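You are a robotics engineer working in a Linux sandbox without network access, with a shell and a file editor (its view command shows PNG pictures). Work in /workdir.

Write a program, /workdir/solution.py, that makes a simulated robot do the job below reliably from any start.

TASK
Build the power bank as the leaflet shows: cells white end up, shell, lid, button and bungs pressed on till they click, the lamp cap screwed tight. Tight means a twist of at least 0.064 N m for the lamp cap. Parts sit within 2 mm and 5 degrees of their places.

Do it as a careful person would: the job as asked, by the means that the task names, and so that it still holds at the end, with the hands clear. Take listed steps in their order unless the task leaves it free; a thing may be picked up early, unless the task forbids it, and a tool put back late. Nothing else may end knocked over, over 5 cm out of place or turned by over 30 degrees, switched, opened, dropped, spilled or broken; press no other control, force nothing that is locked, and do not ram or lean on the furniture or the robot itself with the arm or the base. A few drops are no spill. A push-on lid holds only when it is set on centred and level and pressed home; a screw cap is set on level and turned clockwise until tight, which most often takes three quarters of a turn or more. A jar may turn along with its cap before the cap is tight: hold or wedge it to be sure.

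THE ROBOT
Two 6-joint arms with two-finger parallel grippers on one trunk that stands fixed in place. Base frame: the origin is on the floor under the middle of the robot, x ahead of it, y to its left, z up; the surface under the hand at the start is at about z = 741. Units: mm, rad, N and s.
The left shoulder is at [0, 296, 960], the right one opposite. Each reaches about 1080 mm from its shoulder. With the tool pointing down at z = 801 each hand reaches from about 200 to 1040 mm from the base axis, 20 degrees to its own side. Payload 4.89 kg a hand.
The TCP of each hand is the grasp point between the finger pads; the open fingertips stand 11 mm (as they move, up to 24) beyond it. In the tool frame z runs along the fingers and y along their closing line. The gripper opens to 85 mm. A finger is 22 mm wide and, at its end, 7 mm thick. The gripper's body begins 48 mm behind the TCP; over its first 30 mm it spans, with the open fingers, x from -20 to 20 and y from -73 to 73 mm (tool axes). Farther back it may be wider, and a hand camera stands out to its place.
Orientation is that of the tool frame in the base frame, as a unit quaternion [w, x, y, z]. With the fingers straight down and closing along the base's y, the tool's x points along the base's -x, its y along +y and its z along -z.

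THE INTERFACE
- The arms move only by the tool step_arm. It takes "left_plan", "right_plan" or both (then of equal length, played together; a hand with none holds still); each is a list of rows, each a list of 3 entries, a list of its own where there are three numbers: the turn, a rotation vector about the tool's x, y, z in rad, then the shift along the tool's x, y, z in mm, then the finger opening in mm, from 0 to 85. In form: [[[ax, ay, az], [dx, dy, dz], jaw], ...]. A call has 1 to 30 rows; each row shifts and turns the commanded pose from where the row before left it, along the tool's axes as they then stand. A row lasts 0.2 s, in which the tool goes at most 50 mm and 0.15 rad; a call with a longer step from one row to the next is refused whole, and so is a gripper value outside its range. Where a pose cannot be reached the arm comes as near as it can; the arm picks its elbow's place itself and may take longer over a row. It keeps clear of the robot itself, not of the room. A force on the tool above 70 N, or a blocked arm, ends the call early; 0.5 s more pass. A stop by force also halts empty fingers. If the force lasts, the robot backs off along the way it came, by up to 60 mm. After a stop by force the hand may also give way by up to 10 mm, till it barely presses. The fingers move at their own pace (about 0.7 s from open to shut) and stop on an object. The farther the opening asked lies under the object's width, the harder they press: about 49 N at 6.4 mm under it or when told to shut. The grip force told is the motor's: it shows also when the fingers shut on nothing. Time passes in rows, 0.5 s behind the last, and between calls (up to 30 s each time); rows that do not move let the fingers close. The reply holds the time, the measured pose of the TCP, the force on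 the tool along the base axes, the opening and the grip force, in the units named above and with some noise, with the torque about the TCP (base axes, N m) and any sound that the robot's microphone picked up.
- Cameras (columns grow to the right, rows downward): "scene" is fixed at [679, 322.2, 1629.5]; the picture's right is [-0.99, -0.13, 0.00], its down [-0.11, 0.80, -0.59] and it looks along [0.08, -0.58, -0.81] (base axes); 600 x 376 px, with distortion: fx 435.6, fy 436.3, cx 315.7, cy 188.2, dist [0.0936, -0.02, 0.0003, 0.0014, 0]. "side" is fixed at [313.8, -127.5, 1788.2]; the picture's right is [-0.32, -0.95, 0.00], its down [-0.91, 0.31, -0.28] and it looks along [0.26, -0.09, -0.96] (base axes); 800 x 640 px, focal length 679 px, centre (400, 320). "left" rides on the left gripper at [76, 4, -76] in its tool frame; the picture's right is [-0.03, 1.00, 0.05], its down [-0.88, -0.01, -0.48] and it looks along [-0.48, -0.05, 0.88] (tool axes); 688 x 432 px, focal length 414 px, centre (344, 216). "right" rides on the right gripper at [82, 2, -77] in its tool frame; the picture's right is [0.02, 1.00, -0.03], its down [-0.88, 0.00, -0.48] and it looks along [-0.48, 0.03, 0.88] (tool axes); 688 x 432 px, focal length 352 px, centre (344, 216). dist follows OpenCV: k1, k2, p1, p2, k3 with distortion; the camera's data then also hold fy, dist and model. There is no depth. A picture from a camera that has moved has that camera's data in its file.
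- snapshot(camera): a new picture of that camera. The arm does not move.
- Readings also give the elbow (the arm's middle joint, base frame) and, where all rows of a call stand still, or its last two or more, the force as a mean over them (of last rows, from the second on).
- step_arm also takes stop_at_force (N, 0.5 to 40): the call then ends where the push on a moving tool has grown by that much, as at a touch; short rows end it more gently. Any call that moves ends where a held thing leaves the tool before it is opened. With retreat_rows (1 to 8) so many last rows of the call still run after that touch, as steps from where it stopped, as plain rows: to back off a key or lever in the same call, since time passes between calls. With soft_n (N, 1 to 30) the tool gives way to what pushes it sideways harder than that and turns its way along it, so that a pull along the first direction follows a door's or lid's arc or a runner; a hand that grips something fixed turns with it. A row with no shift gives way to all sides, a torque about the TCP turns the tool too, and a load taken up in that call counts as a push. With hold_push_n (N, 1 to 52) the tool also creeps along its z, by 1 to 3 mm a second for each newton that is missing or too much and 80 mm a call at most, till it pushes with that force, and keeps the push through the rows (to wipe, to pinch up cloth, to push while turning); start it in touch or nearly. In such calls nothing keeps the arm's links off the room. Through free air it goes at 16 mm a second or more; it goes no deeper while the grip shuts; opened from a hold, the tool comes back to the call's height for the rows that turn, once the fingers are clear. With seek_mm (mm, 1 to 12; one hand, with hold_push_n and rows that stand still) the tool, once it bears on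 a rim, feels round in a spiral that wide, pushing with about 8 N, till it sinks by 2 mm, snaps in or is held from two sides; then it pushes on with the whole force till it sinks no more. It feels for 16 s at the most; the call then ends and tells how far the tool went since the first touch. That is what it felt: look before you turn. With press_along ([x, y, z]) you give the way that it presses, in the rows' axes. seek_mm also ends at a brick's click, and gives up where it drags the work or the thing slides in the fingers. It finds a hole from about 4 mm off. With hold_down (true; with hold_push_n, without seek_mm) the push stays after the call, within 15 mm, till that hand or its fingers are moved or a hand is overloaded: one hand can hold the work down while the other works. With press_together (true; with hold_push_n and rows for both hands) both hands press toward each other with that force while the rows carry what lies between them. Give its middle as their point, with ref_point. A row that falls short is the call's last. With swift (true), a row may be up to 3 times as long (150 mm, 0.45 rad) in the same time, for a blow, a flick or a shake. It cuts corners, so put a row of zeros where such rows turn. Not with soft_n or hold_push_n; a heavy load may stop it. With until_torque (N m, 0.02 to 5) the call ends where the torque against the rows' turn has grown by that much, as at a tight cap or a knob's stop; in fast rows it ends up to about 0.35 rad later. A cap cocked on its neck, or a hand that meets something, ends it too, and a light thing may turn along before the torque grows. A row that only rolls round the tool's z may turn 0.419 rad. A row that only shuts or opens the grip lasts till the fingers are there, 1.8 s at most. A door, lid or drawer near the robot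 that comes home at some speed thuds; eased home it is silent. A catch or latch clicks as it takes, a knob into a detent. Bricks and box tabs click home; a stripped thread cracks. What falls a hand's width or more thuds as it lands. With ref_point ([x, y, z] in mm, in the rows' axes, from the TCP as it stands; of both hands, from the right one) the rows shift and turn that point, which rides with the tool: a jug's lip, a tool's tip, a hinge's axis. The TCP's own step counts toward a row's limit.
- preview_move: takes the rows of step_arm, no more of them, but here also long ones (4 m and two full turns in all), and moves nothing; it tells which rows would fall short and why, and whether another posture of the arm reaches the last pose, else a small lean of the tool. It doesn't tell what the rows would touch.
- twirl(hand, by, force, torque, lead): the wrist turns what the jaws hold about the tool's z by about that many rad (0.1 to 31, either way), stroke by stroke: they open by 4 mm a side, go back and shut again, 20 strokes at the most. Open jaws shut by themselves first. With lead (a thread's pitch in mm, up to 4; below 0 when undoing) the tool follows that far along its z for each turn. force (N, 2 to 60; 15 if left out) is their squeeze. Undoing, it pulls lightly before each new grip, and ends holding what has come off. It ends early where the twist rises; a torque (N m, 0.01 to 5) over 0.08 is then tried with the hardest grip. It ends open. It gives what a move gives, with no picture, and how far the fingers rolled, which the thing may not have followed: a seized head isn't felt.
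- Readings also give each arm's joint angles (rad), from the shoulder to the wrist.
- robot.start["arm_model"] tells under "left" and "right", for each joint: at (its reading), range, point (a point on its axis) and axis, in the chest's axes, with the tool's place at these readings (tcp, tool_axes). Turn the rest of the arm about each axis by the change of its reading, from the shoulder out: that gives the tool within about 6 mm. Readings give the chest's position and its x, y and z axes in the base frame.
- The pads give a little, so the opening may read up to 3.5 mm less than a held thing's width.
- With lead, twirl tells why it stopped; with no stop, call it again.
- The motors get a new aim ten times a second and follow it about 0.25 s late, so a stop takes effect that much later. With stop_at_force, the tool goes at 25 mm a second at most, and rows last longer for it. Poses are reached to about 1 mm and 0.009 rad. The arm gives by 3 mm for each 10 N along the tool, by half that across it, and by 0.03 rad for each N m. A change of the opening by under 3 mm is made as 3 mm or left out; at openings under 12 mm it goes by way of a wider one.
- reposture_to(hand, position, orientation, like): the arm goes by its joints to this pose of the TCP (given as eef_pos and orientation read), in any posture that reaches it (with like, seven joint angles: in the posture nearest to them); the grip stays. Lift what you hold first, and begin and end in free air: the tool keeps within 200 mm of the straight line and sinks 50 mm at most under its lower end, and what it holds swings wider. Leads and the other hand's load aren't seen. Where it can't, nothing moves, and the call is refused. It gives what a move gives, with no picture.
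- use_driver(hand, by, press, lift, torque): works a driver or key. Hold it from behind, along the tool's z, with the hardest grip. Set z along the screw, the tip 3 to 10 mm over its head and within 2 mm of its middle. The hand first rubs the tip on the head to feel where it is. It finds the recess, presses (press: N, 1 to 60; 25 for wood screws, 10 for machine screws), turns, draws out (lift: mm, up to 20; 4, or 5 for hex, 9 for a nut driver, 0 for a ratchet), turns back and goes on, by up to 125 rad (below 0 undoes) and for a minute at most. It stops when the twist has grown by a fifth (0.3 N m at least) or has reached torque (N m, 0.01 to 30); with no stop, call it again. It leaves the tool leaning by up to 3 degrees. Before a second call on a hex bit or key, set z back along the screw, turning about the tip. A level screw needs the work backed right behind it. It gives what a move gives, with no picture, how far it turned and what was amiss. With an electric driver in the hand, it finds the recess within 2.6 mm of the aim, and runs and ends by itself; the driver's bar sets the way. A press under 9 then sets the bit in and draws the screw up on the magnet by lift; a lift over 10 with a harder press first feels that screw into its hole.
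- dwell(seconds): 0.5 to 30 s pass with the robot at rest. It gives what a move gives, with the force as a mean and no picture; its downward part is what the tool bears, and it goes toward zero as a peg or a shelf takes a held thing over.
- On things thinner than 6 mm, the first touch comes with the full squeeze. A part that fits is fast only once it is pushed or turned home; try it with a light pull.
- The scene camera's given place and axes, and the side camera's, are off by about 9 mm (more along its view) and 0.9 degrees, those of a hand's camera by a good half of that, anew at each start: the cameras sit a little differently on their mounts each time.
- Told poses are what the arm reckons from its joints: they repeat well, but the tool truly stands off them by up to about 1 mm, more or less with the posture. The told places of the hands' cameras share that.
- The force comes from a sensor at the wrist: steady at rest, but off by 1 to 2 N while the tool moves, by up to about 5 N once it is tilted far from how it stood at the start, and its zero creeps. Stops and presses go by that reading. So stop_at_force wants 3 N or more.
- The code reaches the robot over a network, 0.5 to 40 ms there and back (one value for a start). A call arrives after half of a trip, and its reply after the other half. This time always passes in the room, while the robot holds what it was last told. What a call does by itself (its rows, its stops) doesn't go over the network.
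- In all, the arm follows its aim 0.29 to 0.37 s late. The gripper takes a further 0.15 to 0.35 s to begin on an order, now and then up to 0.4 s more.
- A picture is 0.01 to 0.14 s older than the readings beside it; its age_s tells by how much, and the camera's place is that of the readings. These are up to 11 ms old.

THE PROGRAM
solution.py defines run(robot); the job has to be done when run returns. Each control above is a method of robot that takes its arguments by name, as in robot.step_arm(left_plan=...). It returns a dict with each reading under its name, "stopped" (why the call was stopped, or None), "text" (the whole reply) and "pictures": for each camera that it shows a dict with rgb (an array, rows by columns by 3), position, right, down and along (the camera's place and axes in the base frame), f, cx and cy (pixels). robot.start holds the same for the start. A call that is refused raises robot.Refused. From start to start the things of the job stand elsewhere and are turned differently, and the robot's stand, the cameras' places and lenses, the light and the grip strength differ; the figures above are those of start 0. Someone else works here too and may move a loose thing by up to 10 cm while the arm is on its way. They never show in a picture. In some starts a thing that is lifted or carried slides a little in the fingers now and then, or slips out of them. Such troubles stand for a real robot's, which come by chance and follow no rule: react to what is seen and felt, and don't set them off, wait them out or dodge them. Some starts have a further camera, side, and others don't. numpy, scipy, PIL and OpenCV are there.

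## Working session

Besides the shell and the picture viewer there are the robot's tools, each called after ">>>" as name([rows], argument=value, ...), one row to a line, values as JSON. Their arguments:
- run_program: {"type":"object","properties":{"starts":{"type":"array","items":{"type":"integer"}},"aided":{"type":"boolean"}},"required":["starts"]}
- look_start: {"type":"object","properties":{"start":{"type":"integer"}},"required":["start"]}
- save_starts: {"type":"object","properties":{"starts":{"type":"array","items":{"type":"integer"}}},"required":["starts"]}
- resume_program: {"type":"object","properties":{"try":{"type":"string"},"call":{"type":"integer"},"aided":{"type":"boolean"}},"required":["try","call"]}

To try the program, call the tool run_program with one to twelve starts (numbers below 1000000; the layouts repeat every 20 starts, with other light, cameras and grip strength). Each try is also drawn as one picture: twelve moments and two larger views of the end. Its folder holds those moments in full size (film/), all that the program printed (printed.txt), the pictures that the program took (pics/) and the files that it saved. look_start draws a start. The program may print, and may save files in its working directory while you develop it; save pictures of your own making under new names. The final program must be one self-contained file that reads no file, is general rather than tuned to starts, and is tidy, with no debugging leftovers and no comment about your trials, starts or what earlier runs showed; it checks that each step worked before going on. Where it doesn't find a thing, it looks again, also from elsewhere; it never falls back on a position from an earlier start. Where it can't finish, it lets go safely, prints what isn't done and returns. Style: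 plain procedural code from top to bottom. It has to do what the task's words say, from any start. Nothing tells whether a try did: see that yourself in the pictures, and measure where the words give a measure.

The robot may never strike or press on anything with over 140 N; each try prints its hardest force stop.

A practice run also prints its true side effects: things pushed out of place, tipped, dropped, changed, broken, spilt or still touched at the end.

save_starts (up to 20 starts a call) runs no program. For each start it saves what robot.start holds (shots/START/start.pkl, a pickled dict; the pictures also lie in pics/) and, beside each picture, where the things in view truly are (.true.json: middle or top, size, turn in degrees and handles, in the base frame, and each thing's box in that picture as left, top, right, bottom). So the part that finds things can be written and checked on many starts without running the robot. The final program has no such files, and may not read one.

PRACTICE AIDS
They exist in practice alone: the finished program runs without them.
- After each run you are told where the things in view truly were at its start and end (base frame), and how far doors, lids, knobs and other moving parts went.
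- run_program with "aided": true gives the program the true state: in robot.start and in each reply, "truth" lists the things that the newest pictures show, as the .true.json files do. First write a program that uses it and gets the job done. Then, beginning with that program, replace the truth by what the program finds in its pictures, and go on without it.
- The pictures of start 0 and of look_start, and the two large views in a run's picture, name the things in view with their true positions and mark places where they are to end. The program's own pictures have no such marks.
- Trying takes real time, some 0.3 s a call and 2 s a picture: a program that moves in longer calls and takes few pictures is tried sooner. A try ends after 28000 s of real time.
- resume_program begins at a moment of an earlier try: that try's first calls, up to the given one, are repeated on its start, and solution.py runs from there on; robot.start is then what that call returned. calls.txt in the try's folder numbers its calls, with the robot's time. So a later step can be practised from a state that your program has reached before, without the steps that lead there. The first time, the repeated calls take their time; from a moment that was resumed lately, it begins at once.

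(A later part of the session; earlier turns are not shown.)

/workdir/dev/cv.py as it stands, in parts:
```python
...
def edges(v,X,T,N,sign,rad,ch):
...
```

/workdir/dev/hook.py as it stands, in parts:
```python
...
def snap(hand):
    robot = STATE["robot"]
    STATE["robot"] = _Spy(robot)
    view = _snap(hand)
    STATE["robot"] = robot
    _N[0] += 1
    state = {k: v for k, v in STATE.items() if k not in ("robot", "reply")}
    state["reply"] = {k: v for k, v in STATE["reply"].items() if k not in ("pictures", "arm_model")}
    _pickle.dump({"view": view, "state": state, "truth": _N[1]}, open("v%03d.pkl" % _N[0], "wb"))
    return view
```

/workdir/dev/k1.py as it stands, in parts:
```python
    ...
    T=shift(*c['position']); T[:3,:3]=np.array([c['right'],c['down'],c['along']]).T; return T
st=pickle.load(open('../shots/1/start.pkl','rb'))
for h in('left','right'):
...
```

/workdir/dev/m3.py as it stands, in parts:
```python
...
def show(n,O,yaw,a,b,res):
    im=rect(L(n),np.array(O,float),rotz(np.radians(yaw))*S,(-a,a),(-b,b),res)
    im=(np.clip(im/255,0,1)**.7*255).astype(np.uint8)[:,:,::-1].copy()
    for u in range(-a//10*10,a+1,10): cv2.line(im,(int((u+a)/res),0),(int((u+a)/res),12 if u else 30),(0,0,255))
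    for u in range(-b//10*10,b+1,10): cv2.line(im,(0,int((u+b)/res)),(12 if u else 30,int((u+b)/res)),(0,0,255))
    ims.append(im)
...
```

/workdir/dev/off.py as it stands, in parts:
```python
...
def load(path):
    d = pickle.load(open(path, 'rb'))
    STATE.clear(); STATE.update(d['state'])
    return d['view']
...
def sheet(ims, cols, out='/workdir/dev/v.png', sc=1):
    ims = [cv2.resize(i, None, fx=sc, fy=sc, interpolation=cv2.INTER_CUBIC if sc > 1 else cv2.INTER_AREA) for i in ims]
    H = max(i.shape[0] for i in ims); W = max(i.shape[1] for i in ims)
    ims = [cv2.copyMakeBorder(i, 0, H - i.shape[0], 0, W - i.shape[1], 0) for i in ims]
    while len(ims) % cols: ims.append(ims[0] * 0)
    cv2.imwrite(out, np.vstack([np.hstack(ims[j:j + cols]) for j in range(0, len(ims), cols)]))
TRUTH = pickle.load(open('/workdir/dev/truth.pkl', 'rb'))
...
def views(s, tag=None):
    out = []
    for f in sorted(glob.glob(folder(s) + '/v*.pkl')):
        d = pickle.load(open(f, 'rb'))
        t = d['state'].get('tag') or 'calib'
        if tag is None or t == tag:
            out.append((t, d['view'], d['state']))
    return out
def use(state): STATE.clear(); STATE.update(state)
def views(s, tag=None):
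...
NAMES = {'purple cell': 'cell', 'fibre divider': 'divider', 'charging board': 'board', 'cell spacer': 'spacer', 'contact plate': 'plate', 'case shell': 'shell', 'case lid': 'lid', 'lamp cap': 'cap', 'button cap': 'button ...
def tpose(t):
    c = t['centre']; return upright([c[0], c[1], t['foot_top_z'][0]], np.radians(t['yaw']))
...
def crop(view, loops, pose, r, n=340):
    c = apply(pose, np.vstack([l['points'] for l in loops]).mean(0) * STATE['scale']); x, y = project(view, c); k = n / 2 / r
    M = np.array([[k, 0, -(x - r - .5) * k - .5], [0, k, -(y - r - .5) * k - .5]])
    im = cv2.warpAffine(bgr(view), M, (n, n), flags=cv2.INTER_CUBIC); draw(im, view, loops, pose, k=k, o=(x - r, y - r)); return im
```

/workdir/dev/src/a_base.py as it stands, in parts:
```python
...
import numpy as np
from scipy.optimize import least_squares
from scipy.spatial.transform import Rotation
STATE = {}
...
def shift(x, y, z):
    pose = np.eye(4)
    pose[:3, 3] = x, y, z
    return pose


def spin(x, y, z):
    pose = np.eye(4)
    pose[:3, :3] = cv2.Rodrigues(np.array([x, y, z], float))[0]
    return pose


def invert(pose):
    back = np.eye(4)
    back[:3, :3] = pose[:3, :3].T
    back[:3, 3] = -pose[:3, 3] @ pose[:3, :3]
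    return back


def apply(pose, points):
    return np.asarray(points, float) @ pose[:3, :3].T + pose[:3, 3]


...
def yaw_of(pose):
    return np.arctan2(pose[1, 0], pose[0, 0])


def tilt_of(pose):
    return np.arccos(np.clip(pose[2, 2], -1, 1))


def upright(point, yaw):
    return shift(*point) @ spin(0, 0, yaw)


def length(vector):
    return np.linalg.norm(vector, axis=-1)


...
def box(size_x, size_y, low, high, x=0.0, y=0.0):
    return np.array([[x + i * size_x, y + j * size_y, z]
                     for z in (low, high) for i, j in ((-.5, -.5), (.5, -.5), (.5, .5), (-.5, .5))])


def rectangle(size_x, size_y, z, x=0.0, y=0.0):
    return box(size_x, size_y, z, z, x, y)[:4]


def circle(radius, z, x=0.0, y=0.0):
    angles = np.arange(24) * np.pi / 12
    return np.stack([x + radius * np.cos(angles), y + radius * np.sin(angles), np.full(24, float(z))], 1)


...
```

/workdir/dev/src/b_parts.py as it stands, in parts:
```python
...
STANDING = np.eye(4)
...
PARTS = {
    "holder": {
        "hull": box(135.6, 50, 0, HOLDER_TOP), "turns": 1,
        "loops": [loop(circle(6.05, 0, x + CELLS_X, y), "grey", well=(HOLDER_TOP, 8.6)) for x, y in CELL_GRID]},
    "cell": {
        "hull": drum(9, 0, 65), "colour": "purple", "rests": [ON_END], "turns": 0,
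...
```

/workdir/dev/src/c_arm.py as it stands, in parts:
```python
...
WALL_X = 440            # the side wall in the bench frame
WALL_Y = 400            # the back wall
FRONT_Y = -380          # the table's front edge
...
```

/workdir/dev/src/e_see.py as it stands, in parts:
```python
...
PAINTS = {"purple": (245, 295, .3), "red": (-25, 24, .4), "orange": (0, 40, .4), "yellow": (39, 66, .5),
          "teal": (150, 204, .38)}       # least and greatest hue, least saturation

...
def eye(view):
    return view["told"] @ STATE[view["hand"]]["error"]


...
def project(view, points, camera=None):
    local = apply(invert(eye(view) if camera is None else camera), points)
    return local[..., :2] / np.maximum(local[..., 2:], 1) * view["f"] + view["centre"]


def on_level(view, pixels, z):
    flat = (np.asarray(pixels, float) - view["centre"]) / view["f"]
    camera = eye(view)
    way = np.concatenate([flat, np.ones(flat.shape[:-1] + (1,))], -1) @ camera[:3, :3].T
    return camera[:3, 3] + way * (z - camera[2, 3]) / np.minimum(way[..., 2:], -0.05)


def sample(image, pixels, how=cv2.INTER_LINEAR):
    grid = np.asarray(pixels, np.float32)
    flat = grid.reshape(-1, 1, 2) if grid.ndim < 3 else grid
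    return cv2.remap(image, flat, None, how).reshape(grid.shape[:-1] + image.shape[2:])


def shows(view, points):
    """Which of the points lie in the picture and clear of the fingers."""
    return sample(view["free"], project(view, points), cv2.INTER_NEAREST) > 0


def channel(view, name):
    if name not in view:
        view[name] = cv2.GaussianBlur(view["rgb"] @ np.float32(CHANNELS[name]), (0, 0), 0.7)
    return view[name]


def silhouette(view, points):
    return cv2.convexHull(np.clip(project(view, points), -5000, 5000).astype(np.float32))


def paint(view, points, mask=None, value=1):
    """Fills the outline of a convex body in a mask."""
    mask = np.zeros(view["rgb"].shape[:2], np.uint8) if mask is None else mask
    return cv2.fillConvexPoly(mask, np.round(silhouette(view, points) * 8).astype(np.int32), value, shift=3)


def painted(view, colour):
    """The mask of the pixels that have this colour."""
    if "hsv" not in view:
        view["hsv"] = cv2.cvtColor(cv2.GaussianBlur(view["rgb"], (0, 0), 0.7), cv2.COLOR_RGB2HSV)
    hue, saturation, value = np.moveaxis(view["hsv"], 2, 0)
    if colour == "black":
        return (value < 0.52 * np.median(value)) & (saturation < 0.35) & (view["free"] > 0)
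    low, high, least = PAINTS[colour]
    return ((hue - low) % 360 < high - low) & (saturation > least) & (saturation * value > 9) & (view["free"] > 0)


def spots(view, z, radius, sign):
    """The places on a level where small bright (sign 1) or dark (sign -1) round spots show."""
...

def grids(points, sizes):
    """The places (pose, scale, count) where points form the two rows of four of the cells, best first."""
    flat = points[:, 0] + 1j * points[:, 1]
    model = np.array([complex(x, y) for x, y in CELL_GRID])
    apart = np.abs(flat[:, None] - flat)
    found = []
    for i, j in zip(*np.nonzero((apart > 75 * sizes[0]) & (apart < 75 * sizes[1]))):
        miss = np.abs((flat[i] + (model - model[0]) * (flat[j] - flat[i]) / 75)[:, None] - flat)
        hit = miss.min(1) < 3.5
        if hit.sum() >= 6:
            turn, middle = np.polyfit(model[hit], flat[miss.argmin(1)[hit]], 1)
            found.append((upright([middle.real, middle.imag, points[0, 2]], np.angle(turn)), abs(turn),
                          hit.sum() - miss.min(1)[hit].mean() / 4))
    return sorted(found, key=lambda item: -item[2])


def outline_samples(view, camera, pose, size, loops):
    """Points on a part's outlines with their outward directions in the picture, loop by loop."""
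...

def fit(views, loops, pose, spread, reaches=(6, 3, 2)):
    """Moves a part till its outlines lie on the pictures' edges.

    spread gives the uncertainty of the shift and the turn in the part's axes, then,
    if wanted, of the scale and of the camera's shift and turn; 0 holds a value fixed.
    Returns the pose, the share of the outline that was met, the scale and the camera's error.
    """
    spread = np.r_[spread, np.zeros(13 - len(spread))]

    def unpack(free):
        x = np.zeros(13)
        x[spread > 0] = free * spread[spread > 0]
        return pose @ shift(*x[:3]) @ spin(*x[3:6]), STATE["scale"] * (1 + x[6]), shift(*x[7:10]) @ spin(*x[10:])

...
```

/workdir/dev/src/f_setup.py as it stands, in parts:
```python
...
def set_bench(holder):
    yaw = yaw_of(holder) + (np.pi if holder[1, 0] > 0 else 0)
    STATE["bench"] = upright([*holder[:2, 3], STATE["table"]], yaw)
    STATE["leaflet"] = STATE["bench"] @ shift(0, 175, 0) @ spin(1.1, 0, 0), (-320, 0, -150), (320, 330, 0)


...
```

View /workdir/dev/v.png

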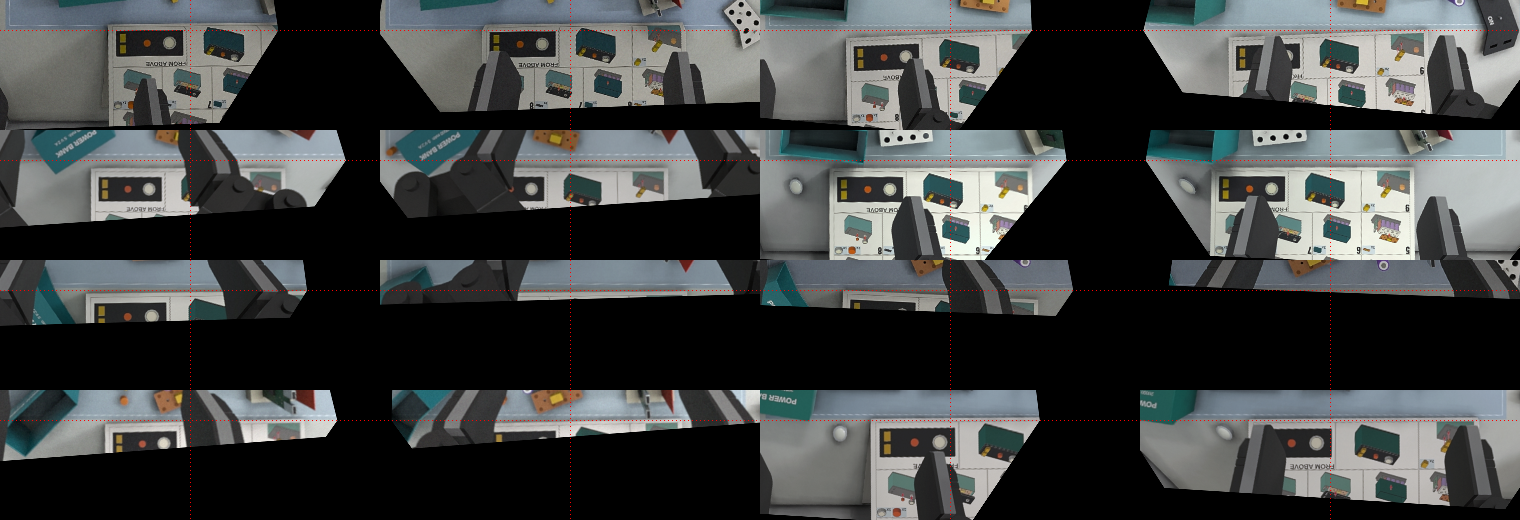

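```bash
cd /workdir/dev; cat >> src/e_see.py <<'EOF'
def ranked(views, loops, poses):
    """Poses that look much alike, sorted by how well their outlines meet the pictures' edges."""
    poses = np.array(poses)
    scores = np.zeros(len(poses))
    for view in views:
        for points, normals, loop in outline_samples(view, eye(view), poses[len(poses) // 2], STATE["scale"], loops):
            pixels = project(view, np.einsum("pij,nj->pni", poses[:, :3, :3], points * STATE["scale"])
                             + poses[:, None, :3, 3])
            image = channel(view, loop["channel"])
            step = loop["sign"] * (sample(image, pixels - 2 * normals) - sample(image, pixels + 2 * normals))
            scores += (np.clip(step, -10, 25) * sample(view["free"], pixels, cv2.INTER_NEAREST)).sum(1)
    return poses[np.argsort(-scores)]


EOF
cat > src/g_find.py <<'EOF'
# ---------------------------------------------------------------- finding the parts

def hull_of(kind, pose=STANDING):
    return apply(pose, PARTS[kind]["hull"] * STATE["scale"])


def middle_of(kind, pose):
    corners = hull_of(kind)
    return apply(pose, (corners.min(0) + corners.max(0)) / 2)


def resting(kind, rest, point, yaw, lift=0.0):
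    """The pose of a part that lies in this way with its middle over a point of the table."""
    foot = min(0.0, hull_of(kind, rest)[:, 2].min())
    x, y, _ = middle_of(kind, rest)
    return upright([*point[:2], STATE["table"] + lift - foot], yaw) @ shift(-x, -y, 0) @ rest


def blob_guesses(kind, view):
    """Poses whose silhouettes cover a patch of the part's colour."""
    part = PARTS[kind]
    mask = cv2.morphologyEx(painted(view, part["colour"]).astype(np.uint8), cv2.MORPH_OPEN, np.ones((2, 2)))
    for contour in cv2.findContours(mask, cv2.RETR_EXTERNAL, cv2.CHAIN_APPROX_SIMPLE)[0]:
        blob = cv2.convexHull(contour).astype(np.float32) - 0.5
        area, (centre, _, _) = cv2.contourArea(blob), cv2.minAreaRect(blob)
        for rest in part["rests"] if area > 25 else []:
            start = on_level(view, centre, middle_of(kind, resting(kind, rest, (0, 0), 0))[2])

            def misfit(x):
                outline = silhouette(view, hull_of(kind, resting(kind, rest, start[:2] + x[:2], x[2] / 30)))
                common = cv2.intersectConvexConvex(blob, outline)[0]
                return 1 - common / (area + cv2.contourArea(outline) - common)

            first = min((np.array([0, 0, 30 * yaw]) for yaw in np.arange(0, np.pi, 0.2)), key=misfit)
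            if misfit(first) < 0.62:
                best = minimize(misfit, first, method="Nelder-Mead",
                                options={"initial_simplex": first + 3 * np.eye(4, 3), "xatol": .3, "fatol": .01})
                if best.fun < 0.45:
                    for turn in (0, np.pi) if part["turns"] == 1 else (0,):
                        yield resting(kind, rest, start[:2] + best.x[:2], best.x[2] / 30 + turn)


def guesses(kind, view):
    """The poses at which a picture seems to show such a part."""
    table, scale = STATE["table"], STATE["scale"]
    if "colour" in PARTS[kind]:
        yield from blob_guesses(kind, view)
    if kind == "cell":
        near_purple = cv2.dilate(painted(view, "purple").astype(np.uint8), np.ones((3, 3)))
        for point in spots(view, table + 2 + 64 * scale, 6, 1):
            if sample(near_purple, project(view, circle(8.5 * scale, point[2], *point[:2]))).mean() > 0.3:
                yield resting(kind, STANDING, point, 0, 2)
    if kind == "cap":
        for point in spots(view, table + 12 * scale, 12 * scale, 1)[:30]:
            yield resting(kind, STANDING, point, 0)
    if kind == "spacer":
        for pose, _, _ in grids(spots(view, table + 5 + 10 * scale, 5, -1), (0.93 * scale, 1.07 * scale))[:12:4]:
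            yield resting(kind, STANDING, pose[:3, 3], yaw_of(pose), 5)
    if kind == "board":
        points = spots(view, table + 4 + 73 * scale, 3.5, -1)
        grey = channel(view, "grey")
        for i, j in zip(*np.nonzero(np.triu(np.abs(length(points[:, None] - points) - 24 * scale) < 2.5))):
            way = points[j] - points[i]
            pose = resting(kind, STANDING, points[i] + way / 2, np.arctan2(way[0], -way[1]), 4)
            mouths, rims = (sample(grey, project(view, apply(pose, np.array(
                [[x, y, 73] for x in sides for y in (-15, -9, 9, 15)]) * scale))) for sides in ((0,), (-3.1, 3.1)))
            if mouths.max() < 0.8 * np.median(rims):
                yield pose


def refined(kind, views, pose, reaches=(6, 3, 2)):
    """A resting part's pose fitted to the pictures, and the share of its outline that they bear out."""
    standing = tilt_of(pose) < 0.5
    card = standing and kind in ("divider", "board")
    lift = 4.0 if kind in ("spacer", "plate") else 2.0 if standing and kind == "cell" else 0.3
    frame = upright(pose[:3, 3], yaw_of(pose) if standing else 0)
    loops = PARTS[kind]["loops"]
    spread = np.r_[6, 6, lift, 0, 0.02 * card, 0.15 * (PARTS[kind]["turns"] > 0 or not standing)]
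    order = np.abs(invert(frame) @ pose)[:3, :3].argmax(0)
    if not standing:
        order = np.where(np.abs(pose[2, :3]) > 0.7, 2, 0)
    return fit(views, loops, pose, np.r_[spread[:3][order], spread[3:][order]], reaches)[:2]


def detect(kind, views):
    """All that looks like this part, as (pose, share), the likeliest first."""
    found = []
    for view in views:
        for pose in guesses(kind, view):
            middle = middle_of(kind, pose)
            if on_bench(middle) and not any(length(middle - middle_of(kind, other)) < 9 and share > 0.75
                                            for other, share in found):
                pose, share = refined(kind, [view], pose)
                if share > 0.5:
                    found.append(refined(kind, [v for v in views if v is view or shows(v, hull_of(kind, pose)).mean() > .6],
                                         pose, (5, 3, 2)))
    best = []
    for pose, share in sorted(found, key=lambda item: -item[1]):
        if share > 0.4 and all(length(middle_of(kind, pose) - middle_of(kind, other)) > 15 for other, _ in best):
            best.append((pose, share))
    return best


def on_bench(point):
    x, y, _ = apply(invert(STATE["bench"]), point)
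    return -600 < x < WALL_X and FRONT_Y < y < WALL_Y and max(abs(x) - 70 * STATE["scale"], abs(y) - 30) > 0


EOF
sed -i 's/from scipy.optimize import least_squares/from scipy.optimize import least_squares, minimize/' src/a_base.py
cat > d1.py <<'EOF'
exec(open('off.py').read())
kinds=sys.argv[1].split(',') if len(sys.argv)>1 and sys.argv[1]!='all' else ['cell','divider','board','spacer','plate','shell','lid','cap','button','bung']
starts=[int(a) for a in sys.argv[2:]] or range(20,40)
T={}
for s in starts:
    V=views(s,'survey'); use(V[-1][2]); STATE['scale']=V[0][2]['scale']
    STATE['table']=STATE['right']['holder'][2,3]-12.3-10*(STATE['scale']-1); set_bench(STATE['right']['holder'])
    vs=[v for t,v,st in V if v['hand']=='right' or s not in (20,38,39)]
    line=f'{s}:'
    for k in kinds:
        t0=time.time(); F=detect(k,vs); T[k]=T.get(k,0)+time.time()-t0
        tr=[t for t in TRUTH[s-20] if NAMES[t['name']]==k]
        good=[];bad=[];hit=set()
        for p,sh in F:
            d=[length(middle_of(k,p)[:2]-t['centre'][:2]) for t in tr]
            if d and min(d)<6: good.append((sh,min(d))); hit.add(np.argmin(d))
            else: bad.append((sh,apply(invert(STATE['bench']),middle_of(k,p))))
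        miss=[apply(invert(STATE['bench']),t['centre'])[:2].round() for i,t in enumerate(tr) if i not in hit]
        line+=f' |{k[:3]} '+('%.2f/%.1f'%(min(g[0] for g in good),max(g[1] for g in good)) if good else '')+''.join(' MISS%s'%m for m in miss)+''.join(' x%.2f(%d,%d)'%(b[0],b[1][0],b[1][1]) for b in bad[:4 if k=='bung' else 2])
    print(line)
print({k:round(v/len(starts),1) for k,v in T.items()})
EOF
python3 d1.py cell,divider,board,spacer,plate
```

```text
20: |cel 0.90/1.4 x0.48(-365,52) |div 0.85/1.7 |boa 0.54/2.5 x0.79(407,-152) x0.75(407,-128) |spa 1.00/0.9 |pla 1.00/0.3
21: |cel 0.80/2.1 x0.54(-325,-183) x0.51(-274,59) |div 0.75/4.1 |boa  MISS[-130.  106.] x0.71(294,-85) x0.50(268,-108) |spa 1.00/1.1 |pla 0.99/1.3
22: |cel 0.55/1.8 |div 0.74/0.9 |boa 0.85/2.0 x0.67(402,-175) x0.67(398,-8) |spa 1.00/1.0 x0.75(171,-207) |pla 0.81/1.7
23: |cel 0.82/1.6 |div 0.62/1.5 |boa 0.90/1.1 x0.75(-557,64) x0.67(411,-207) |spa 0.98/0.6 |pla 0.94/1.1
24: |cel 0.75/1.5 |div 0.72/1.6 |boa 1.00/1.2 x0.71(407,-155) x0.64(408,-318) |spa 1.00/1.0 |pla 1.00/0.5
25: |cel 0.82/1.6 |div 0.67/1.5 |boa 0.90/1.1 x0.67(409,-184) x0.67(403,-19) |spa 1.00/1.6 |pla 0.98/1.1
26: |cel 0.80/1.1 MISS[-178. -164.] |div 0.83/3.0 x0.68(-17,128) x0.66(-45,137) |boa 1.00/1.1 x0.71(407,-151) x0.71(406,103) |spa 1.00/0.2 |pla 0.99/0.7
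27: |cel 0.81/1.4 MISS[-246.  -44.] MISS[-209.  -47.] MISS[-172.  -50.] x0.46(-369,16) |div 0.77/2.5 x0.64(9,120) |boa 1.00/0.6 x0.71(-174,-172) x0.71(407,131) |spa 1.00/0.8 |pla 0.92/0.7
28: |cel 0.61/1.6 |div 0.67/1.8 x0.45(-317,65) |boa  MISS[-161.   78.] x0.67(411,-189) x0.67(159,156) |spa 0.72/1.6 x0.55(-37,84) |pla 0.79/1.2
29: |cel 0.78/1.7 |div 0.72/1.6 |boa 0.91/1.2 x0.75(-532,72) x0.71(-534,45) |spa 0.94/1.1 |pla 0.97/1.4
30: |cel 0.85/1.1 |div 0.75/1.7 |boa 1.00/0.8 x0.67(408,-217) x0.67(290,-64) |spa 1.00/0.4 |pla 0.99/0.6
31: |cel 0.64/2.7 |div 0.74/3.5 |boa 0.93/1.8 x0.58(399,-304) x0.49(-377,-26) |spa 0.85/2.2 |pla 0.99/2.9
32: |cel 0.83/1.0 |div 0.77/0.7 |boa 1.00/1.0 x0.79(408,-107) x0.71(408,-143) |spa 1.00/0.8 |pla 0.99/0.9
33: |cel 0.80/1.3 |div 0.85/0.4 |boa 0.89/1.9 x0.58(412,-252) x0.55(411,-277) |spa 1.00/1.7 |pla 1.00/0.7
34: |cel 0.66/2.4 MISS[-196. -205.] |div 1.00/3.7 |boa 1.00/1.5 x0.75(-561,39) x0.58(411,125) |spa 0.93/2.2 |pla 0.95/2.2
35: |cel 0.78/0.9 |div 0.66/1.0 |boa 0.90/1.8 x0.83(-497,81) x0.75(-494,105) |spa 0.95/0.6 |pla 0.98/0.4
36: |cel 0.81/0.7 MISS[-252.  -94.] MISS[-212.  -94.] |div 0.71/1.0 |boa 0.94/0.9 x0.67(407,-235) x0.62(-498,115) |spa 1.00/0.9 x0.52(5,58) |pla 0.94/0.3
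37: |cel 0.83/1.2 MISS[ -10. -185.] |div 0.77/0.1 |boa 0.92/1.4 x0.72(406,-50) x0.71(406,-284) |spa 0.97/0.6 |pla 0.92/1.0
38: |cel 0.75/2.7 |div 0.85/4.8 |boa 1.00/2.1 x0.75(-365,-86) x0.67(-367,-109) |spa 1.00/1.7 |pla 0.93/3.1
39: |cel 0.83/1.0 |div 0.77/0.8 |boa  MISS[-169.   73.] x0.67(-366,-59) x0.62(-188,-185) |spa 1.00/0.9 |pla 0.96/0.7
{'cell': 0.9, 'divider': 0.3, 'board': 1.6, 'spacer': 0.2, 'plate': 0.1}
```

```bash
cd /workdir/dev; python3 d1.py shell,lid,cap,button,bung
```

```text
20: |she 0.84/0.4 x0.41(197,88) |lid 0.80/0.7 |cap 0.99/0.7 x0.42(-347,177) |but 0.94/0.1 x0.77(-197,330) |bun  x0.84(113,-1) x0.76(38,132)
21: |she 0.79/1.0 |lid 0.95/0.3 |cap 0.96/0.1 x0.43(123,223) |but 1.00/0.5 x0.57(169,222) |bun  x0.82(32,-83) x0.79(223,232) x0.75(355,-50) x0.56(-21,87)
22: |she 0.79/0.8 |lid 0.76/1.2 |cap 0.86/1.3 |but 1.00/0.6 x0.93(131,236) |bun  x0.96(190,222) x0.96(-134,293) x0.89(190,250) x0.80(185,1)
23: |she 0.83/0.6 |lid 0.95/1.1 x0.69(114,253) |cap 0.98/0.8 x0.44(89,253) x0.42(69,252) |but 0.89/1.0 x0.60(-18,293) |bun  x0.92(289,200) x0.82(-340,124) x0.74(-67,-66)
24: |she 0.90/0.8 |lid 0.94/0.6 x0.44(277,136) |cap 0.97/0.3 x0.44(87,-1) |but 1.00/0.7 x0.60(124,240) |bun  x0.96(226,70) x0.84(165,-224) x0.75(173,255) x0.75(176,235)
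25: |she 0.92/1.4 x0.55(236,119) |lid 0.80/0.6 |cap 0.91/0.5 x0.70(-115,386) x0.48(73,254) |but 1.00/1.8 x0.77(117,259) x0.67(-16,301) |bun  x0.82(-22,109) x0.78(0,-113) x0.51(28,150)
26: |she 0.83/0.6 |lid 0.97/0.3 |cap 0.97/0.5 |but 0.90/0.5 x0.42(54,249) |bun  x0.87(349,62) x0.78(388,5) x0.56(-33,133)
27: |she 0.90/0.4 |lid 0.89/0.9 x0.44(271,47) |cap 1.00/0.3 |but  MISS[ 27. 101.] |bun  x0.82(381,-95) x0.82(383,188) x0.72(22,119) x0.57(-159,227)
28: |she 0.98/0.9 |lid 0.87/1.2 |cap 0.99/1.5 |but 0.83/1.2 x0.43(105,238) |bun  x0.86(166,222) x0.79(266,83) x0.75(163,249) x0.69(-313,78)
29: |she 0.72/0.6 |lid 0.87/1.2 |cap 0.92/0.7 |but 0.79/0.8 |bun  x0.96(384,-180) x0.80(73,-98) x0.79(208,257) x0.79(-307,96)
30: |she 0.92/1.3 |lid 0.93/0.9 |cap 1.00/0.5 |but 0.98/0.2 x0.87(66,363) x0.57(-526,10) |bun  x0.86(246,-264) x0.83(170,-104) x0.66(-334,158)
31: |she  MISS[305. 234.] |lid 0.75/2.0 |cap 1.00/2.1 x0.44(71,249) |but 0.87/2.2 x0.76(121,260) |bun  x1.00(178,240) x0.98(380,-143) x0.76(205,-65) x0.61(41,272)
32: |she 0.86/1.3 x0.57(188,107) |lid 0.91/0.1 |cap 0.99/0.5 x0.42(101,243) |but 0.98/0.5 x0.80(150,248) x0.63(-600,228) |bun  x1.00(-107,313) x0.93(208,233) x0.85(86,-141) x0.82(160,-76)
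33: |she  MISS[341. 226.] |lid 0.77/0.6 |cap 0.92/0.3 |but 0.93/0.2 |bun  x0.80(80,-151) x0.73(25,62) x0.43(28,131)
34: |she 0.99/2.6 |lid 0.79/0.9 |cap 1.00/1.5 x0.49(43,233) |but 1.00/0.9 x0.43(-524,11) |bun  x0.82(108,-195) x0.74(152,23)
35: |she  MISS[292. 151.] |lid 0.93/0.7 x0.70(79,247) |cap 0.99/1.5 |but 0.80/1.3 x0.63(87,246) x0.52(-515,22) |bun  x0.86(139,236) x0.73(134,123) x0.60(95,-138)
36: |she 0.99/1.8 |lid 0.78/0.4 |cap 0.98/0.1 |but 0.95/0.4 x0.60(2,295) x0.60(-595,226) |bun  x0.93(213,232) x0.79(216,-96) x0.76(126,-44) x0.71(213,262)
37: |she 0.69/0.5 |lid 0.78/0.3 |cap 0.96/0.6 |but 0.80/0.6 x0.42(127,224) |bun  x0.81(354,-88) x0.79(-264,163) x0.71(5,-76)
38: |she 0.84/2.4 x0.66(336,115) |lid 0.79/2.0 |cap 0.91/0.2 x0.56(-281,367) x0.43(32,236) |but 1.00/0.7 x0.63(-292,397) x0.43(60,234) |bun  x0.91(-47,-139) x0.89(219,-248) x0.89(117,248) x0.68(122,223)
39: |she 0.97/1.4 |lid 0.86/0.7 |cap 0.99/0.1 |but 0.95/0.2 x0.57(118,367) |bun  x0.75(34,-79) x0.74(231,-5) x0.59(36,138) x0.41(169,236)
{'shell': 0.1, 'lid': 0.3, 'cap': 1.7, 'button': 0.4, 'bung': 0.4}
```

```bash
cd /workdir/dev; cat > d2.py <<'EOF'
exec(open('off.py').read())
ims=[]
for s,k,xy in ((34,'cell',(-196,-205)),(37,'cell',(-10,-185)),(36,'cell',(-252,-94)),(28,'board',(-161,78)),(39,'board',(-169,73)),(21,'board',(-130,106))):
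    V=views(s,'survey'); use(V[-1][2]); STATE['scale']=V[0][2]['scale']
    STATE['table']=STATE['right']['holder'][2,3]-12.3-10*(STATE['scale']-1); set_bench(STATE['right']['holder'])
    t=min([t for t in TRUTH[s-20] if NAMES[t['name']]==k],key=lambda t:length(apply(invert(STATE['bench']),t['centre'])[:2]-xy))
    n=0
    for tt,v,st in V:
        if shows(v,hull_of(k,tpose(t))).mean()>0.4 and n<3:
            p,sh=refined(k,[v],tpose(t)); g=[round(length(middle_of(k,q)-t['centre'])) for q in guesses(k,v) if length(middle_of(k,q)-t['centre'])<25]
            im=crop(v,PARTS[k]['loops'],p,36,220); cv2.putText(im,f'{s} {sh:.2f} {g}',(2,14),0,.5,(0,255,255),1); ims.append(im); n+=1
sheet(ims,6)
EOF
python3 d2.py
```

```text
(no output)
```

View /workdir/dev/v.png

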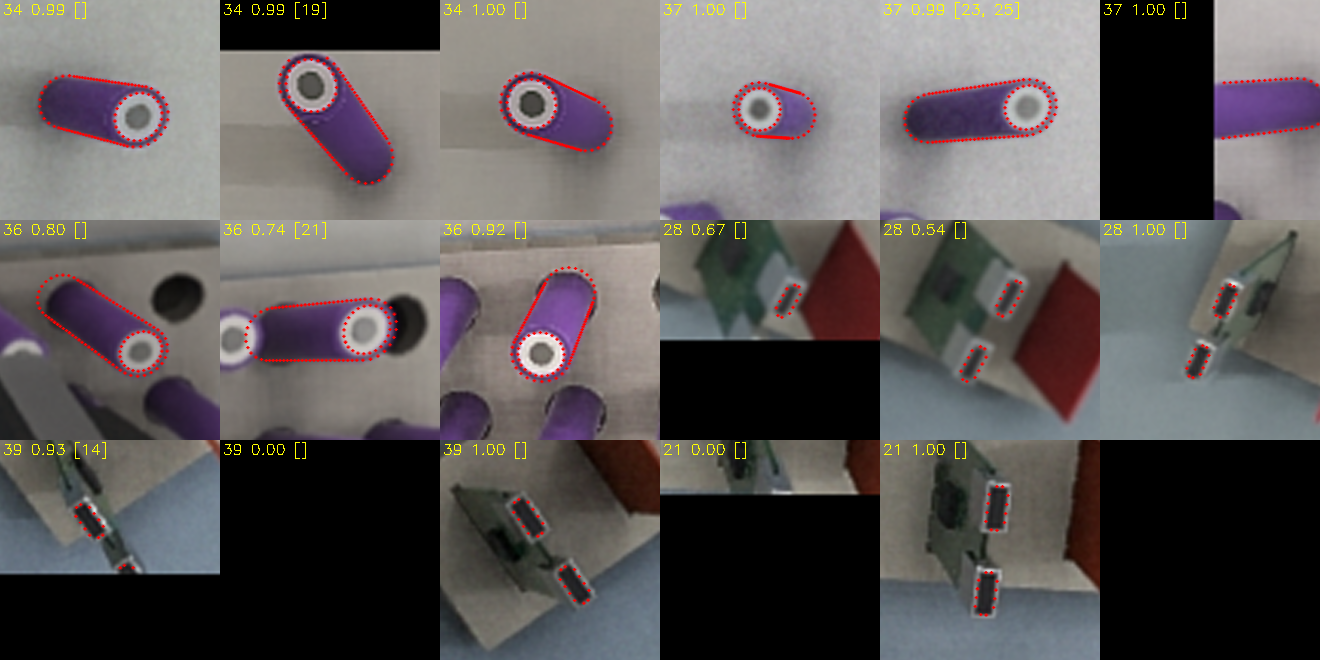

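```bash
cd /workdir/dev; python3 - <<'EOF'
import pickle
d=pickle.load(open('../shots/1/start.pkl','rb'))
print(d['arm_model']['right']['range'])
s=open('src/e_see.py').read()
s=s.replace('''def grids(points, sizes):''','''def flat_matches(view, z, loops, yaws):
    """The poses (point, yaw) at which flat outlines on a level stand out in the picture."""
    corner = on_level(view, view["centre"], z) - [450, 450, 0]
    square = rectangle(100, 100, 0, 450, 450)
    warp = cv2.getPerspectiveTransform(project(view, corner + square).astype(np.float32), square[:, :2].astype(np.float32))
    image, free = (cv2.warpPerspective(layer, warp, (900, 900), borderMode=border) for layer, border in (
        (np.log(channel(view, "grey") + 25), cv2.BORDER_REPLICATE), (view["free"], cv2.BORDER_CONSTANT)))
    answers = []
    for yaw in yaws:
        kernel = np.zeros((49, 49), np.float32)
        for loop in loops:
            inside = cv2.fillConvexPoly(np.zeros((49, 49), np.float32), np.int32(np.round(
                16 * (24 + apply(spin(0, 0, yaw), loop["points"] * STATE["scale"])[:, :2]))), 1, shift=4)
            kernel += loop["sign"] * (inside - cv2.GaussianBlur(inside, (0, 0), 1.5))
        answers.append(cv2.filter2D(image, -1, kernel / kernel[kernel > 0].sum()))
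    strength = np.max(answers, 0) * free
    rows, columns = np.nonzero((strength >= cv2.dilate(strength, np.ones((15, 15)))) & (strength > 0.1))
    return [(corner + [columns[i], rows[i], 0], yaws[np.argmax([answer[rows[i], columns[i]] for answer in answers])])
            for i in np.argsort(-strength[rows, columns])[:60]]


def grids(points, sizes):''')
s=s.replace('def fit(views, loops, pose, spread, reaches=(6, 3, 2)):','def fit(views, loops, pose, axes, spread, reaches=(6, 3, 2)):')
s=s.replace("the shift and the turn in the part's axes, then","the shift and the turn in the frame axes, then")
s=s.replace('return pose @ shift(*x[:3]) @ spin(*x[3:6]), STATE["scale"] * (1 + x[6]), shift(*x[7:10]) @ spin(*x[10:])','''return (axes @ shift(*x[:3]) @ spin(*x[3:6]) @ invert(axes) @ pose, STATE["scale"] * (1 + x[6]),
                shift(*x[7:10]) @ spin(*x[10:]))''')
s=s.replace('"teal": (150, 204, .38)} ','"green": (85, 170, .17), "teal": (150, 204, .38)} ')
open('src/e_see.py','w').write(s)

s=open('src/g_find.py').read()
a=s.index('    if kind == "cell":'); b=s.index('def detect(')
s=s[:a]+'''    if kind == "cell":
        for point, _ in flat_matches(view, table + 2 + 64 * scale, PARTS[kind]["loops"][1:], [0]):
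            pose = resting(kind, STANDING, point, 0, 2)
            if painted(view, "purple")[paint(view, hull_of(kind, pose)) > 0].mean() > 0.1:
                yield pose
    if kind == "board":
        for point, yaw in flat_matches(view, table + 4 + 73 * scale, PARTS[kind]["loops"][:2], np.arange(0, np.pi, 0.15)):
            pose = resting(kind, STANDING, point, yaw, 4)
            if painted(view, "green")[paint(view, hull_of(kind, pose)) > 0].mean() > 0.04:
                yield pose
    if kind == "cap":
        for point in spots(view, table + 12 * scale, 12 * scale, 1)[:30]:
            yield resting(kind, STANDING, point, 0)
    if kind == "spacer":
        for pose, _, _ in grids(spots(view, table + 5 + 10 * scale, 5, -1), (0.93 * scale, 1.07 * scale))[:12:4]:
            yield resting(kind, STANDING, pose[:3, 3], yaw_of(pose), 5)


def refined(kind, views, pose, reaches=(6, 3, 2)):
    """A resting part's pose fitted to the pictures, and the share of its outline that they bear out."""
    standing = tilt_of(pose) < 0.5
    lean = 0.02 if standing and kind in ("divider", "board") else 0
    lift = 4.0 if kind in ("spacer", "plate") else 2.0 if standing and kind == "cell" else 0.3
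    turn = 0 if standing and PARTS[kind]["turns"] == 0 else 0.15
    axes = upright(middle_of(kind, pose), yaw_of(pose))
    return fit(views, PARTS[kind]["loops"], pose, axes, [6, 6, lift, 0, lean, turn], reaches)[:2]


'''+s[b:]
s=s.replace('if on_bench(middle) and','if on_bench(view, middle) and')
a=s.index('def on_bench')
s=s[:a]+'''def on_bench(view, point):
    """Whether a point lies over the free table and not behind the leaflet, whose drawings look like parts."""
    x, y, _ = apply(invert(STATE["bench"]), point)
    leaflet, low, high = STATE["leaflet"]
    source, end = apply(invert(leaflet), [eye(view)[:3, 3], point])
    crossing = source + (end - source) * source[2] / (source[2] - end[2])
    drawn = end[2] < 0 < source[2] and low[0] < crossing[0] < high[0] and low[1] < crossing[1] < high[1]
    return not drawn and -600 < x < WALL_X and FRONT_Y < y < WALL_Y and (abs(x) > 70 * STATE["scale"] or abs(y) > 30)


def find_leaflet(views):
    """Narrows the room kept for the leaflet to where its edges show."""
    bench, edges = STATE["bench"], [loop(rectangle(420, 297, 0, 0, 148.5) / STATE["scale"], "grey")]
    pose = ranked(views, edges, [bench @ upright([x, y, 0], yaw) @ spin(1.03, 0, 0) for y in range(160, 240, 3)
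                                 for x in range(-150, 151, 4) for yaw in (-0.04, -0.02, 0, 0.02, 0.04)])[0]
    pose, share, _, _ = fit(views, edges, pose, upright(pose[:3, 3], yaw_of(pose)), [5, 5, 0, 0.03, 0, 0.03, 0.02])
    if share > 0.35:
        STATE["leaflet"] = pose, (-213, -3, -150), (213, 300, 1)
    return pose, share


'''
open('src/g_find.py','w').write(s)
s=open('src/e_see.py').read()
s=s.replace('''    low, high, least = PAINTS[colour]
    return ((hue - low) % 360 < high - low) & (saturation > least) & (saturation * value > 9) & (view["free"] > 0)
''','''    low, high, least = PAINTS[colour]
    return ((hue - low) % 360 < high - low) & (saturation > least) & (saturation * value > 9) & (view["free"] > 0)
''').replace('''    if "hsv" not in view:
        view["hsv"] = cv2.cvtColor(cv2.GaussianBlur(view["rgb"], (0, 0), 0.7), cv2.COLOR_RGB2HSV)
    hue, saturation, value = np.moveaxis(view["hsv"], 2, 0)
    if colour == "black":
        return (value < 0.52 * np.median(value)) & (saturation < 0.35) & (view["free"] > 0)
    low, high, least = PAINTS[colour]
    return ((hue - low) % 360 < high - low) & (saturation > least) & (saturation * value > 9) & (view["free"] > 0)
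''','''    if "paints" not in view:
        hue, saturation, value = cv2.split(cv2.cvtColor(cv2.GaussianBlur(view["rgb"], (0, 0), 0.7), cv2.COLOR_RGB2HSV))
        masks = {name: ((hue - low) % 360 < high - low) & (saturation > least) & (saturation * value > 9)
                 for name, (low, high, least) in PAINTS.items()}
        masks["green"] &= value < 0.8 * np.median(value)
        masks["black"] = (value < 0.52 * np.median(value)) & (saturation < 0.35)
        view["paints"] = {name: mask & (view["free"] > 0) for name, mask in masks.items()}
    return view["paints"][colour]
''')
open('src/e_see.py','w').write(s)
s=open('d1.py').read()
s=s.replace("    line=f'{s}:'\n","    lp,ls=find_leaflet(vs); lp=invert(STATE['bench'])@lp\n    line=f'{s}:'+(' leaf %s %.2f %.2f %.2f'%(lp[:2,3].round(),yaw_of(lp),tilt_of(lp),ls) if 'cell' in kinds else '')\n")
open('d1.py','w').write(s)
EOF
python3 d1.py cell,board,button,bung
```

```text
[[-2.96706, 2.96706], [-1.65806, 1.95477], [0.0, 0.0], [0.03491, 2.86234], [-1.15192, 4.76475], [-2.96706, 2.96706], [-3.05433, 3.05433]]
20: leaf [-42. 183.] 0.01 1.10 0.88 |cel 0.90/1.4 x0.49(-365,52) |boa  MISS[-156.  128.] |but 0.94/0.1 |bun  x0.84(113,-1) x0.76(38,132)
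21: leaf [ 46. 189.] -0.04 1.06 0.89 |cel 0.80/2.3 x0.53(-325,-183) |boa  MISS[-130.  106.] |but 1.00/0.5 |bun  x0.82(32,-83) x0.75(355,-50) x0.62(-20,87)
22: leaf [  8. 188.] 0.02 1.02 0.81 |cel 0.55/1.8 |boa 0.81/1.9 x0.42(-7,208) x0.41(-60,167) |but 1.00/0.6 |bun  x0.80(185,1) x0.69(34,72) x0.50(14,130)
23: leaf [  8. 213.] -0.00 1.12 0.78 |cel 0.83/1.6 |boa 0.89/1.1 x0.48(-166,71) |but 0.89/1.0 |bun  x0.90(289,200) x0.83(-340,124) x0.73(-67,-66)
24: leaf [ -3. 203.] 0.03 1.10 0.85 |cel 0.75/1.5 |boa 1.00/1.3 |but 1.00/0.7 |bun  x0.96(226,70) x0.80(165,-224) x0.63(-65,134)
25: leaf [ 13. 214.] -0.00 1.06 0.83 |cel 0.82/1.6 |boa 0.88/1.1 x0.52(-163,68) x0.50(-140,107) |but 1.00/1.8 x0.59(-537,1) |bun  x0.82(-22,109) x0.82(0,-113) x0.51(28,150)
26: leaf [-90. 210.] 0.01 1.05 0.96 |cel 0.81/1.1 |boa  MISS[-169.   34.] |but 0.90/0.6 |bun  x0.87(349,62) x0.77(388,5) x0.56(-33,133)
27: leaf [ -3. 185.] 0.01 1.07 0.92 |cel 0.81/1.4 x0.46(-369,16) |boa  MISS[-155.   83.] |but  MISS[ 27. 101.] |bun  x0.82(381,-95) x0.82(383,188) x0.72(22,119)
28: leaf [-12. 196.] -0.02 1.03 0.73 |cel 0.62/1.5 |boa  MISS[-161.   78.] x0.58(-20,214) |but 0.83/1.2 |bun  x0.80(266,83) x0.71(362,-81) x0.69(-313,78)
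29: leaf [ 36. 209.] 0.00 1.09 0.86 |cel 0.78/1.7 |boa 0.91/1.3 |but 0.79/0.8 |bun  x0.96(384,-180) x0.80(73,-98) x0.79(-307,96)
30: leaf [-48. 188.] -0.05 1.05 0.87 |cel 0.86/1.1 |boa 1.00/1.1 |but 0.98/0.2 x0.57(-526,10) |bun  x0.86(246,-264) x0.83(170,-104) x0.66(-334,158)
31: leaf [  1. 202.] 0.01 1.03 0.98 |cel 0.62/2.7 |boa  MISS[-174.   71.] |but 0.87/2.2 |bun  x0.99(380,-143) x0.78(205,-65) x0.56(67,112)
32: leaf [  7. 202.] 0.00 1.07 0.90 |cel 0.84/1.0 |boa  MISS[-121.   99.] x0.60(-117,77) |but 0.98/0.5 x0.60(-599,227) x0.40(-525,3) |bun  x0.85(86,-141) x0.82(160,-76) x0.59(-43,-89)
33: leaf [ 22. 208.] -0.05 1.05 0.90 |cel 0.80/1.3 |boa 0.88/1.9 x0.52(-167,50) x0.52(-172,102) |but 0.93/0.2 |bun  x0.80(80,-151) x0.73(25,62) x0.43(28,131)
34: leaf [-44. 191.] 0.06 1.11 0.84 |cel 0.66/2.4 |boa 0.98/1.6 x0.62(-84,134) x0.47(-96,88) |but 1.00/0.9 x0.41(-525,11) |bun  x0.82(108,-195) x0.74(152,23)
35: leaf [-10. 199.] 0.04 1.06 0.67 |cel 0.78/0.9 |boa 0.89/1.8 |but 0.80/1.3 x0.62(-514,22) |bun  x0.73(134,123) x0.60(95,-138)
36: leaf [ -2. 199.] -0.00 1.08 0.73 |cel 0.81/0.7 |boa 0.94/0.8 x0.58(-96,141) |but 0.95/0.4 x0.60(-595,226) |bun  x0.93(213,232) x0.79(216,-96) x0.76(126,-44) x0.71(213,262)
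37: leaf [-25. 192.] -0.00 1.07 0.66 |cel 0.83/1.2 |boa 0.92/1.4 x0.57(-101,150) |but 0.76/0.5 |bun  x0.81(354,-88) x0.75(-264,163) x0.71(5,-76)
38: leaf [-50. 194.] 0.01 1.04 0.86 |cel 0.75/2.6 |boa  MISS[-147.   77.] |but 0.98/0.8 |bun  x0.91(-47,-139) x0.89(219,-248) x0.57(-270,75)
39: leaf [ -3. 193.] 0.04 1.07 0.88 |cel 0.83/1.0 |boa  MISS[-169.   73.] |but 0.95/0.2 |bun  x0.78(231,-5) x0.75(34,-79) x0.59(36,138)
{'cell': 1.3, 'board': 4.6, 'button': 0.2, 'bung': 0.3}
```

```bash
cd /workdir/dev; cat > d3.py <<'EOF'
exec(open('off.py').read())
k='board'
for s in (20,21,26,27,28,31,32,38,39,30):
    V=views(s,'survey'); use(V[-1][2]); STATE['scale']=sc=V[0][2]['scale']
    STATE['table']=STATE['right']['holder'][2,3]-12.3-10*(STATE['scale']-1); set_bench(STATE['right']['holder'])
    t=[t for t in TRUTH[s-20] if NAMES[t['name']]==k][0]; out=[]
    for tt,v,st in V[:4]:
        if shows(v,hull_of(k,tpose(t))).mean()>0.9:
            M=flat_matches(v,STATE['table']+4+73*sc,PARTS[k]['loops'],np.arange(0,np.pi,0.15))
            r=[i for i,(p,y) in enumerate(M) if length(p[:2]-t['centre'][:2])<5]
            m=paint(v,apply(tpose(t),box(1,40,16,60)*sc))>0
            hsv=cv2.cvtColor(cv2.GaussianBlur(v['rgb'],(0,0),.7),cv2.COLOR_RGB2HSV); px=hsv[m]
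            out.append(f"{r} g{painted(v,'green')[paint(v,hull_of(k,tpose(t)))>0].mean():.2f} h{np.median(px[:,0]):.0f} s{np.median(px[:,1]):.2f} v{np.median(px[:,2])/np.median(hsv[...,2]):.2f}")
    print(s,' | '.join(out))
EOF
python3 d3.py
```

```text
20 [] g0.00 h89 s0.09 v0.54
21 [] g0.01 h98 s0.11 v0.48
26 [] g0.03 h120 s0.13 v0.49 | [] g0.00 h90 s0.10 v0.55
27 [54] g0.00 h144 s0.11 v0.52 | [] g0.00 h72 s0.09 v0.54
28 [] g0.23 h131 s0.16 v0.47
31 [] g0.36 h139 s0.23 v0.40 | [] g0.39 h139 s0.24 v0.41
32 [] g0.00 h125 s0.08 v0.66
38 [30] g0.00 h109 s0.10 v0.43 | [39] g0.00 h86 s0.09 v0.46
39 [55] g0.02 h92 s0.12 v0.46
30 [] g0.02 h96 s0.12 v0.52
```

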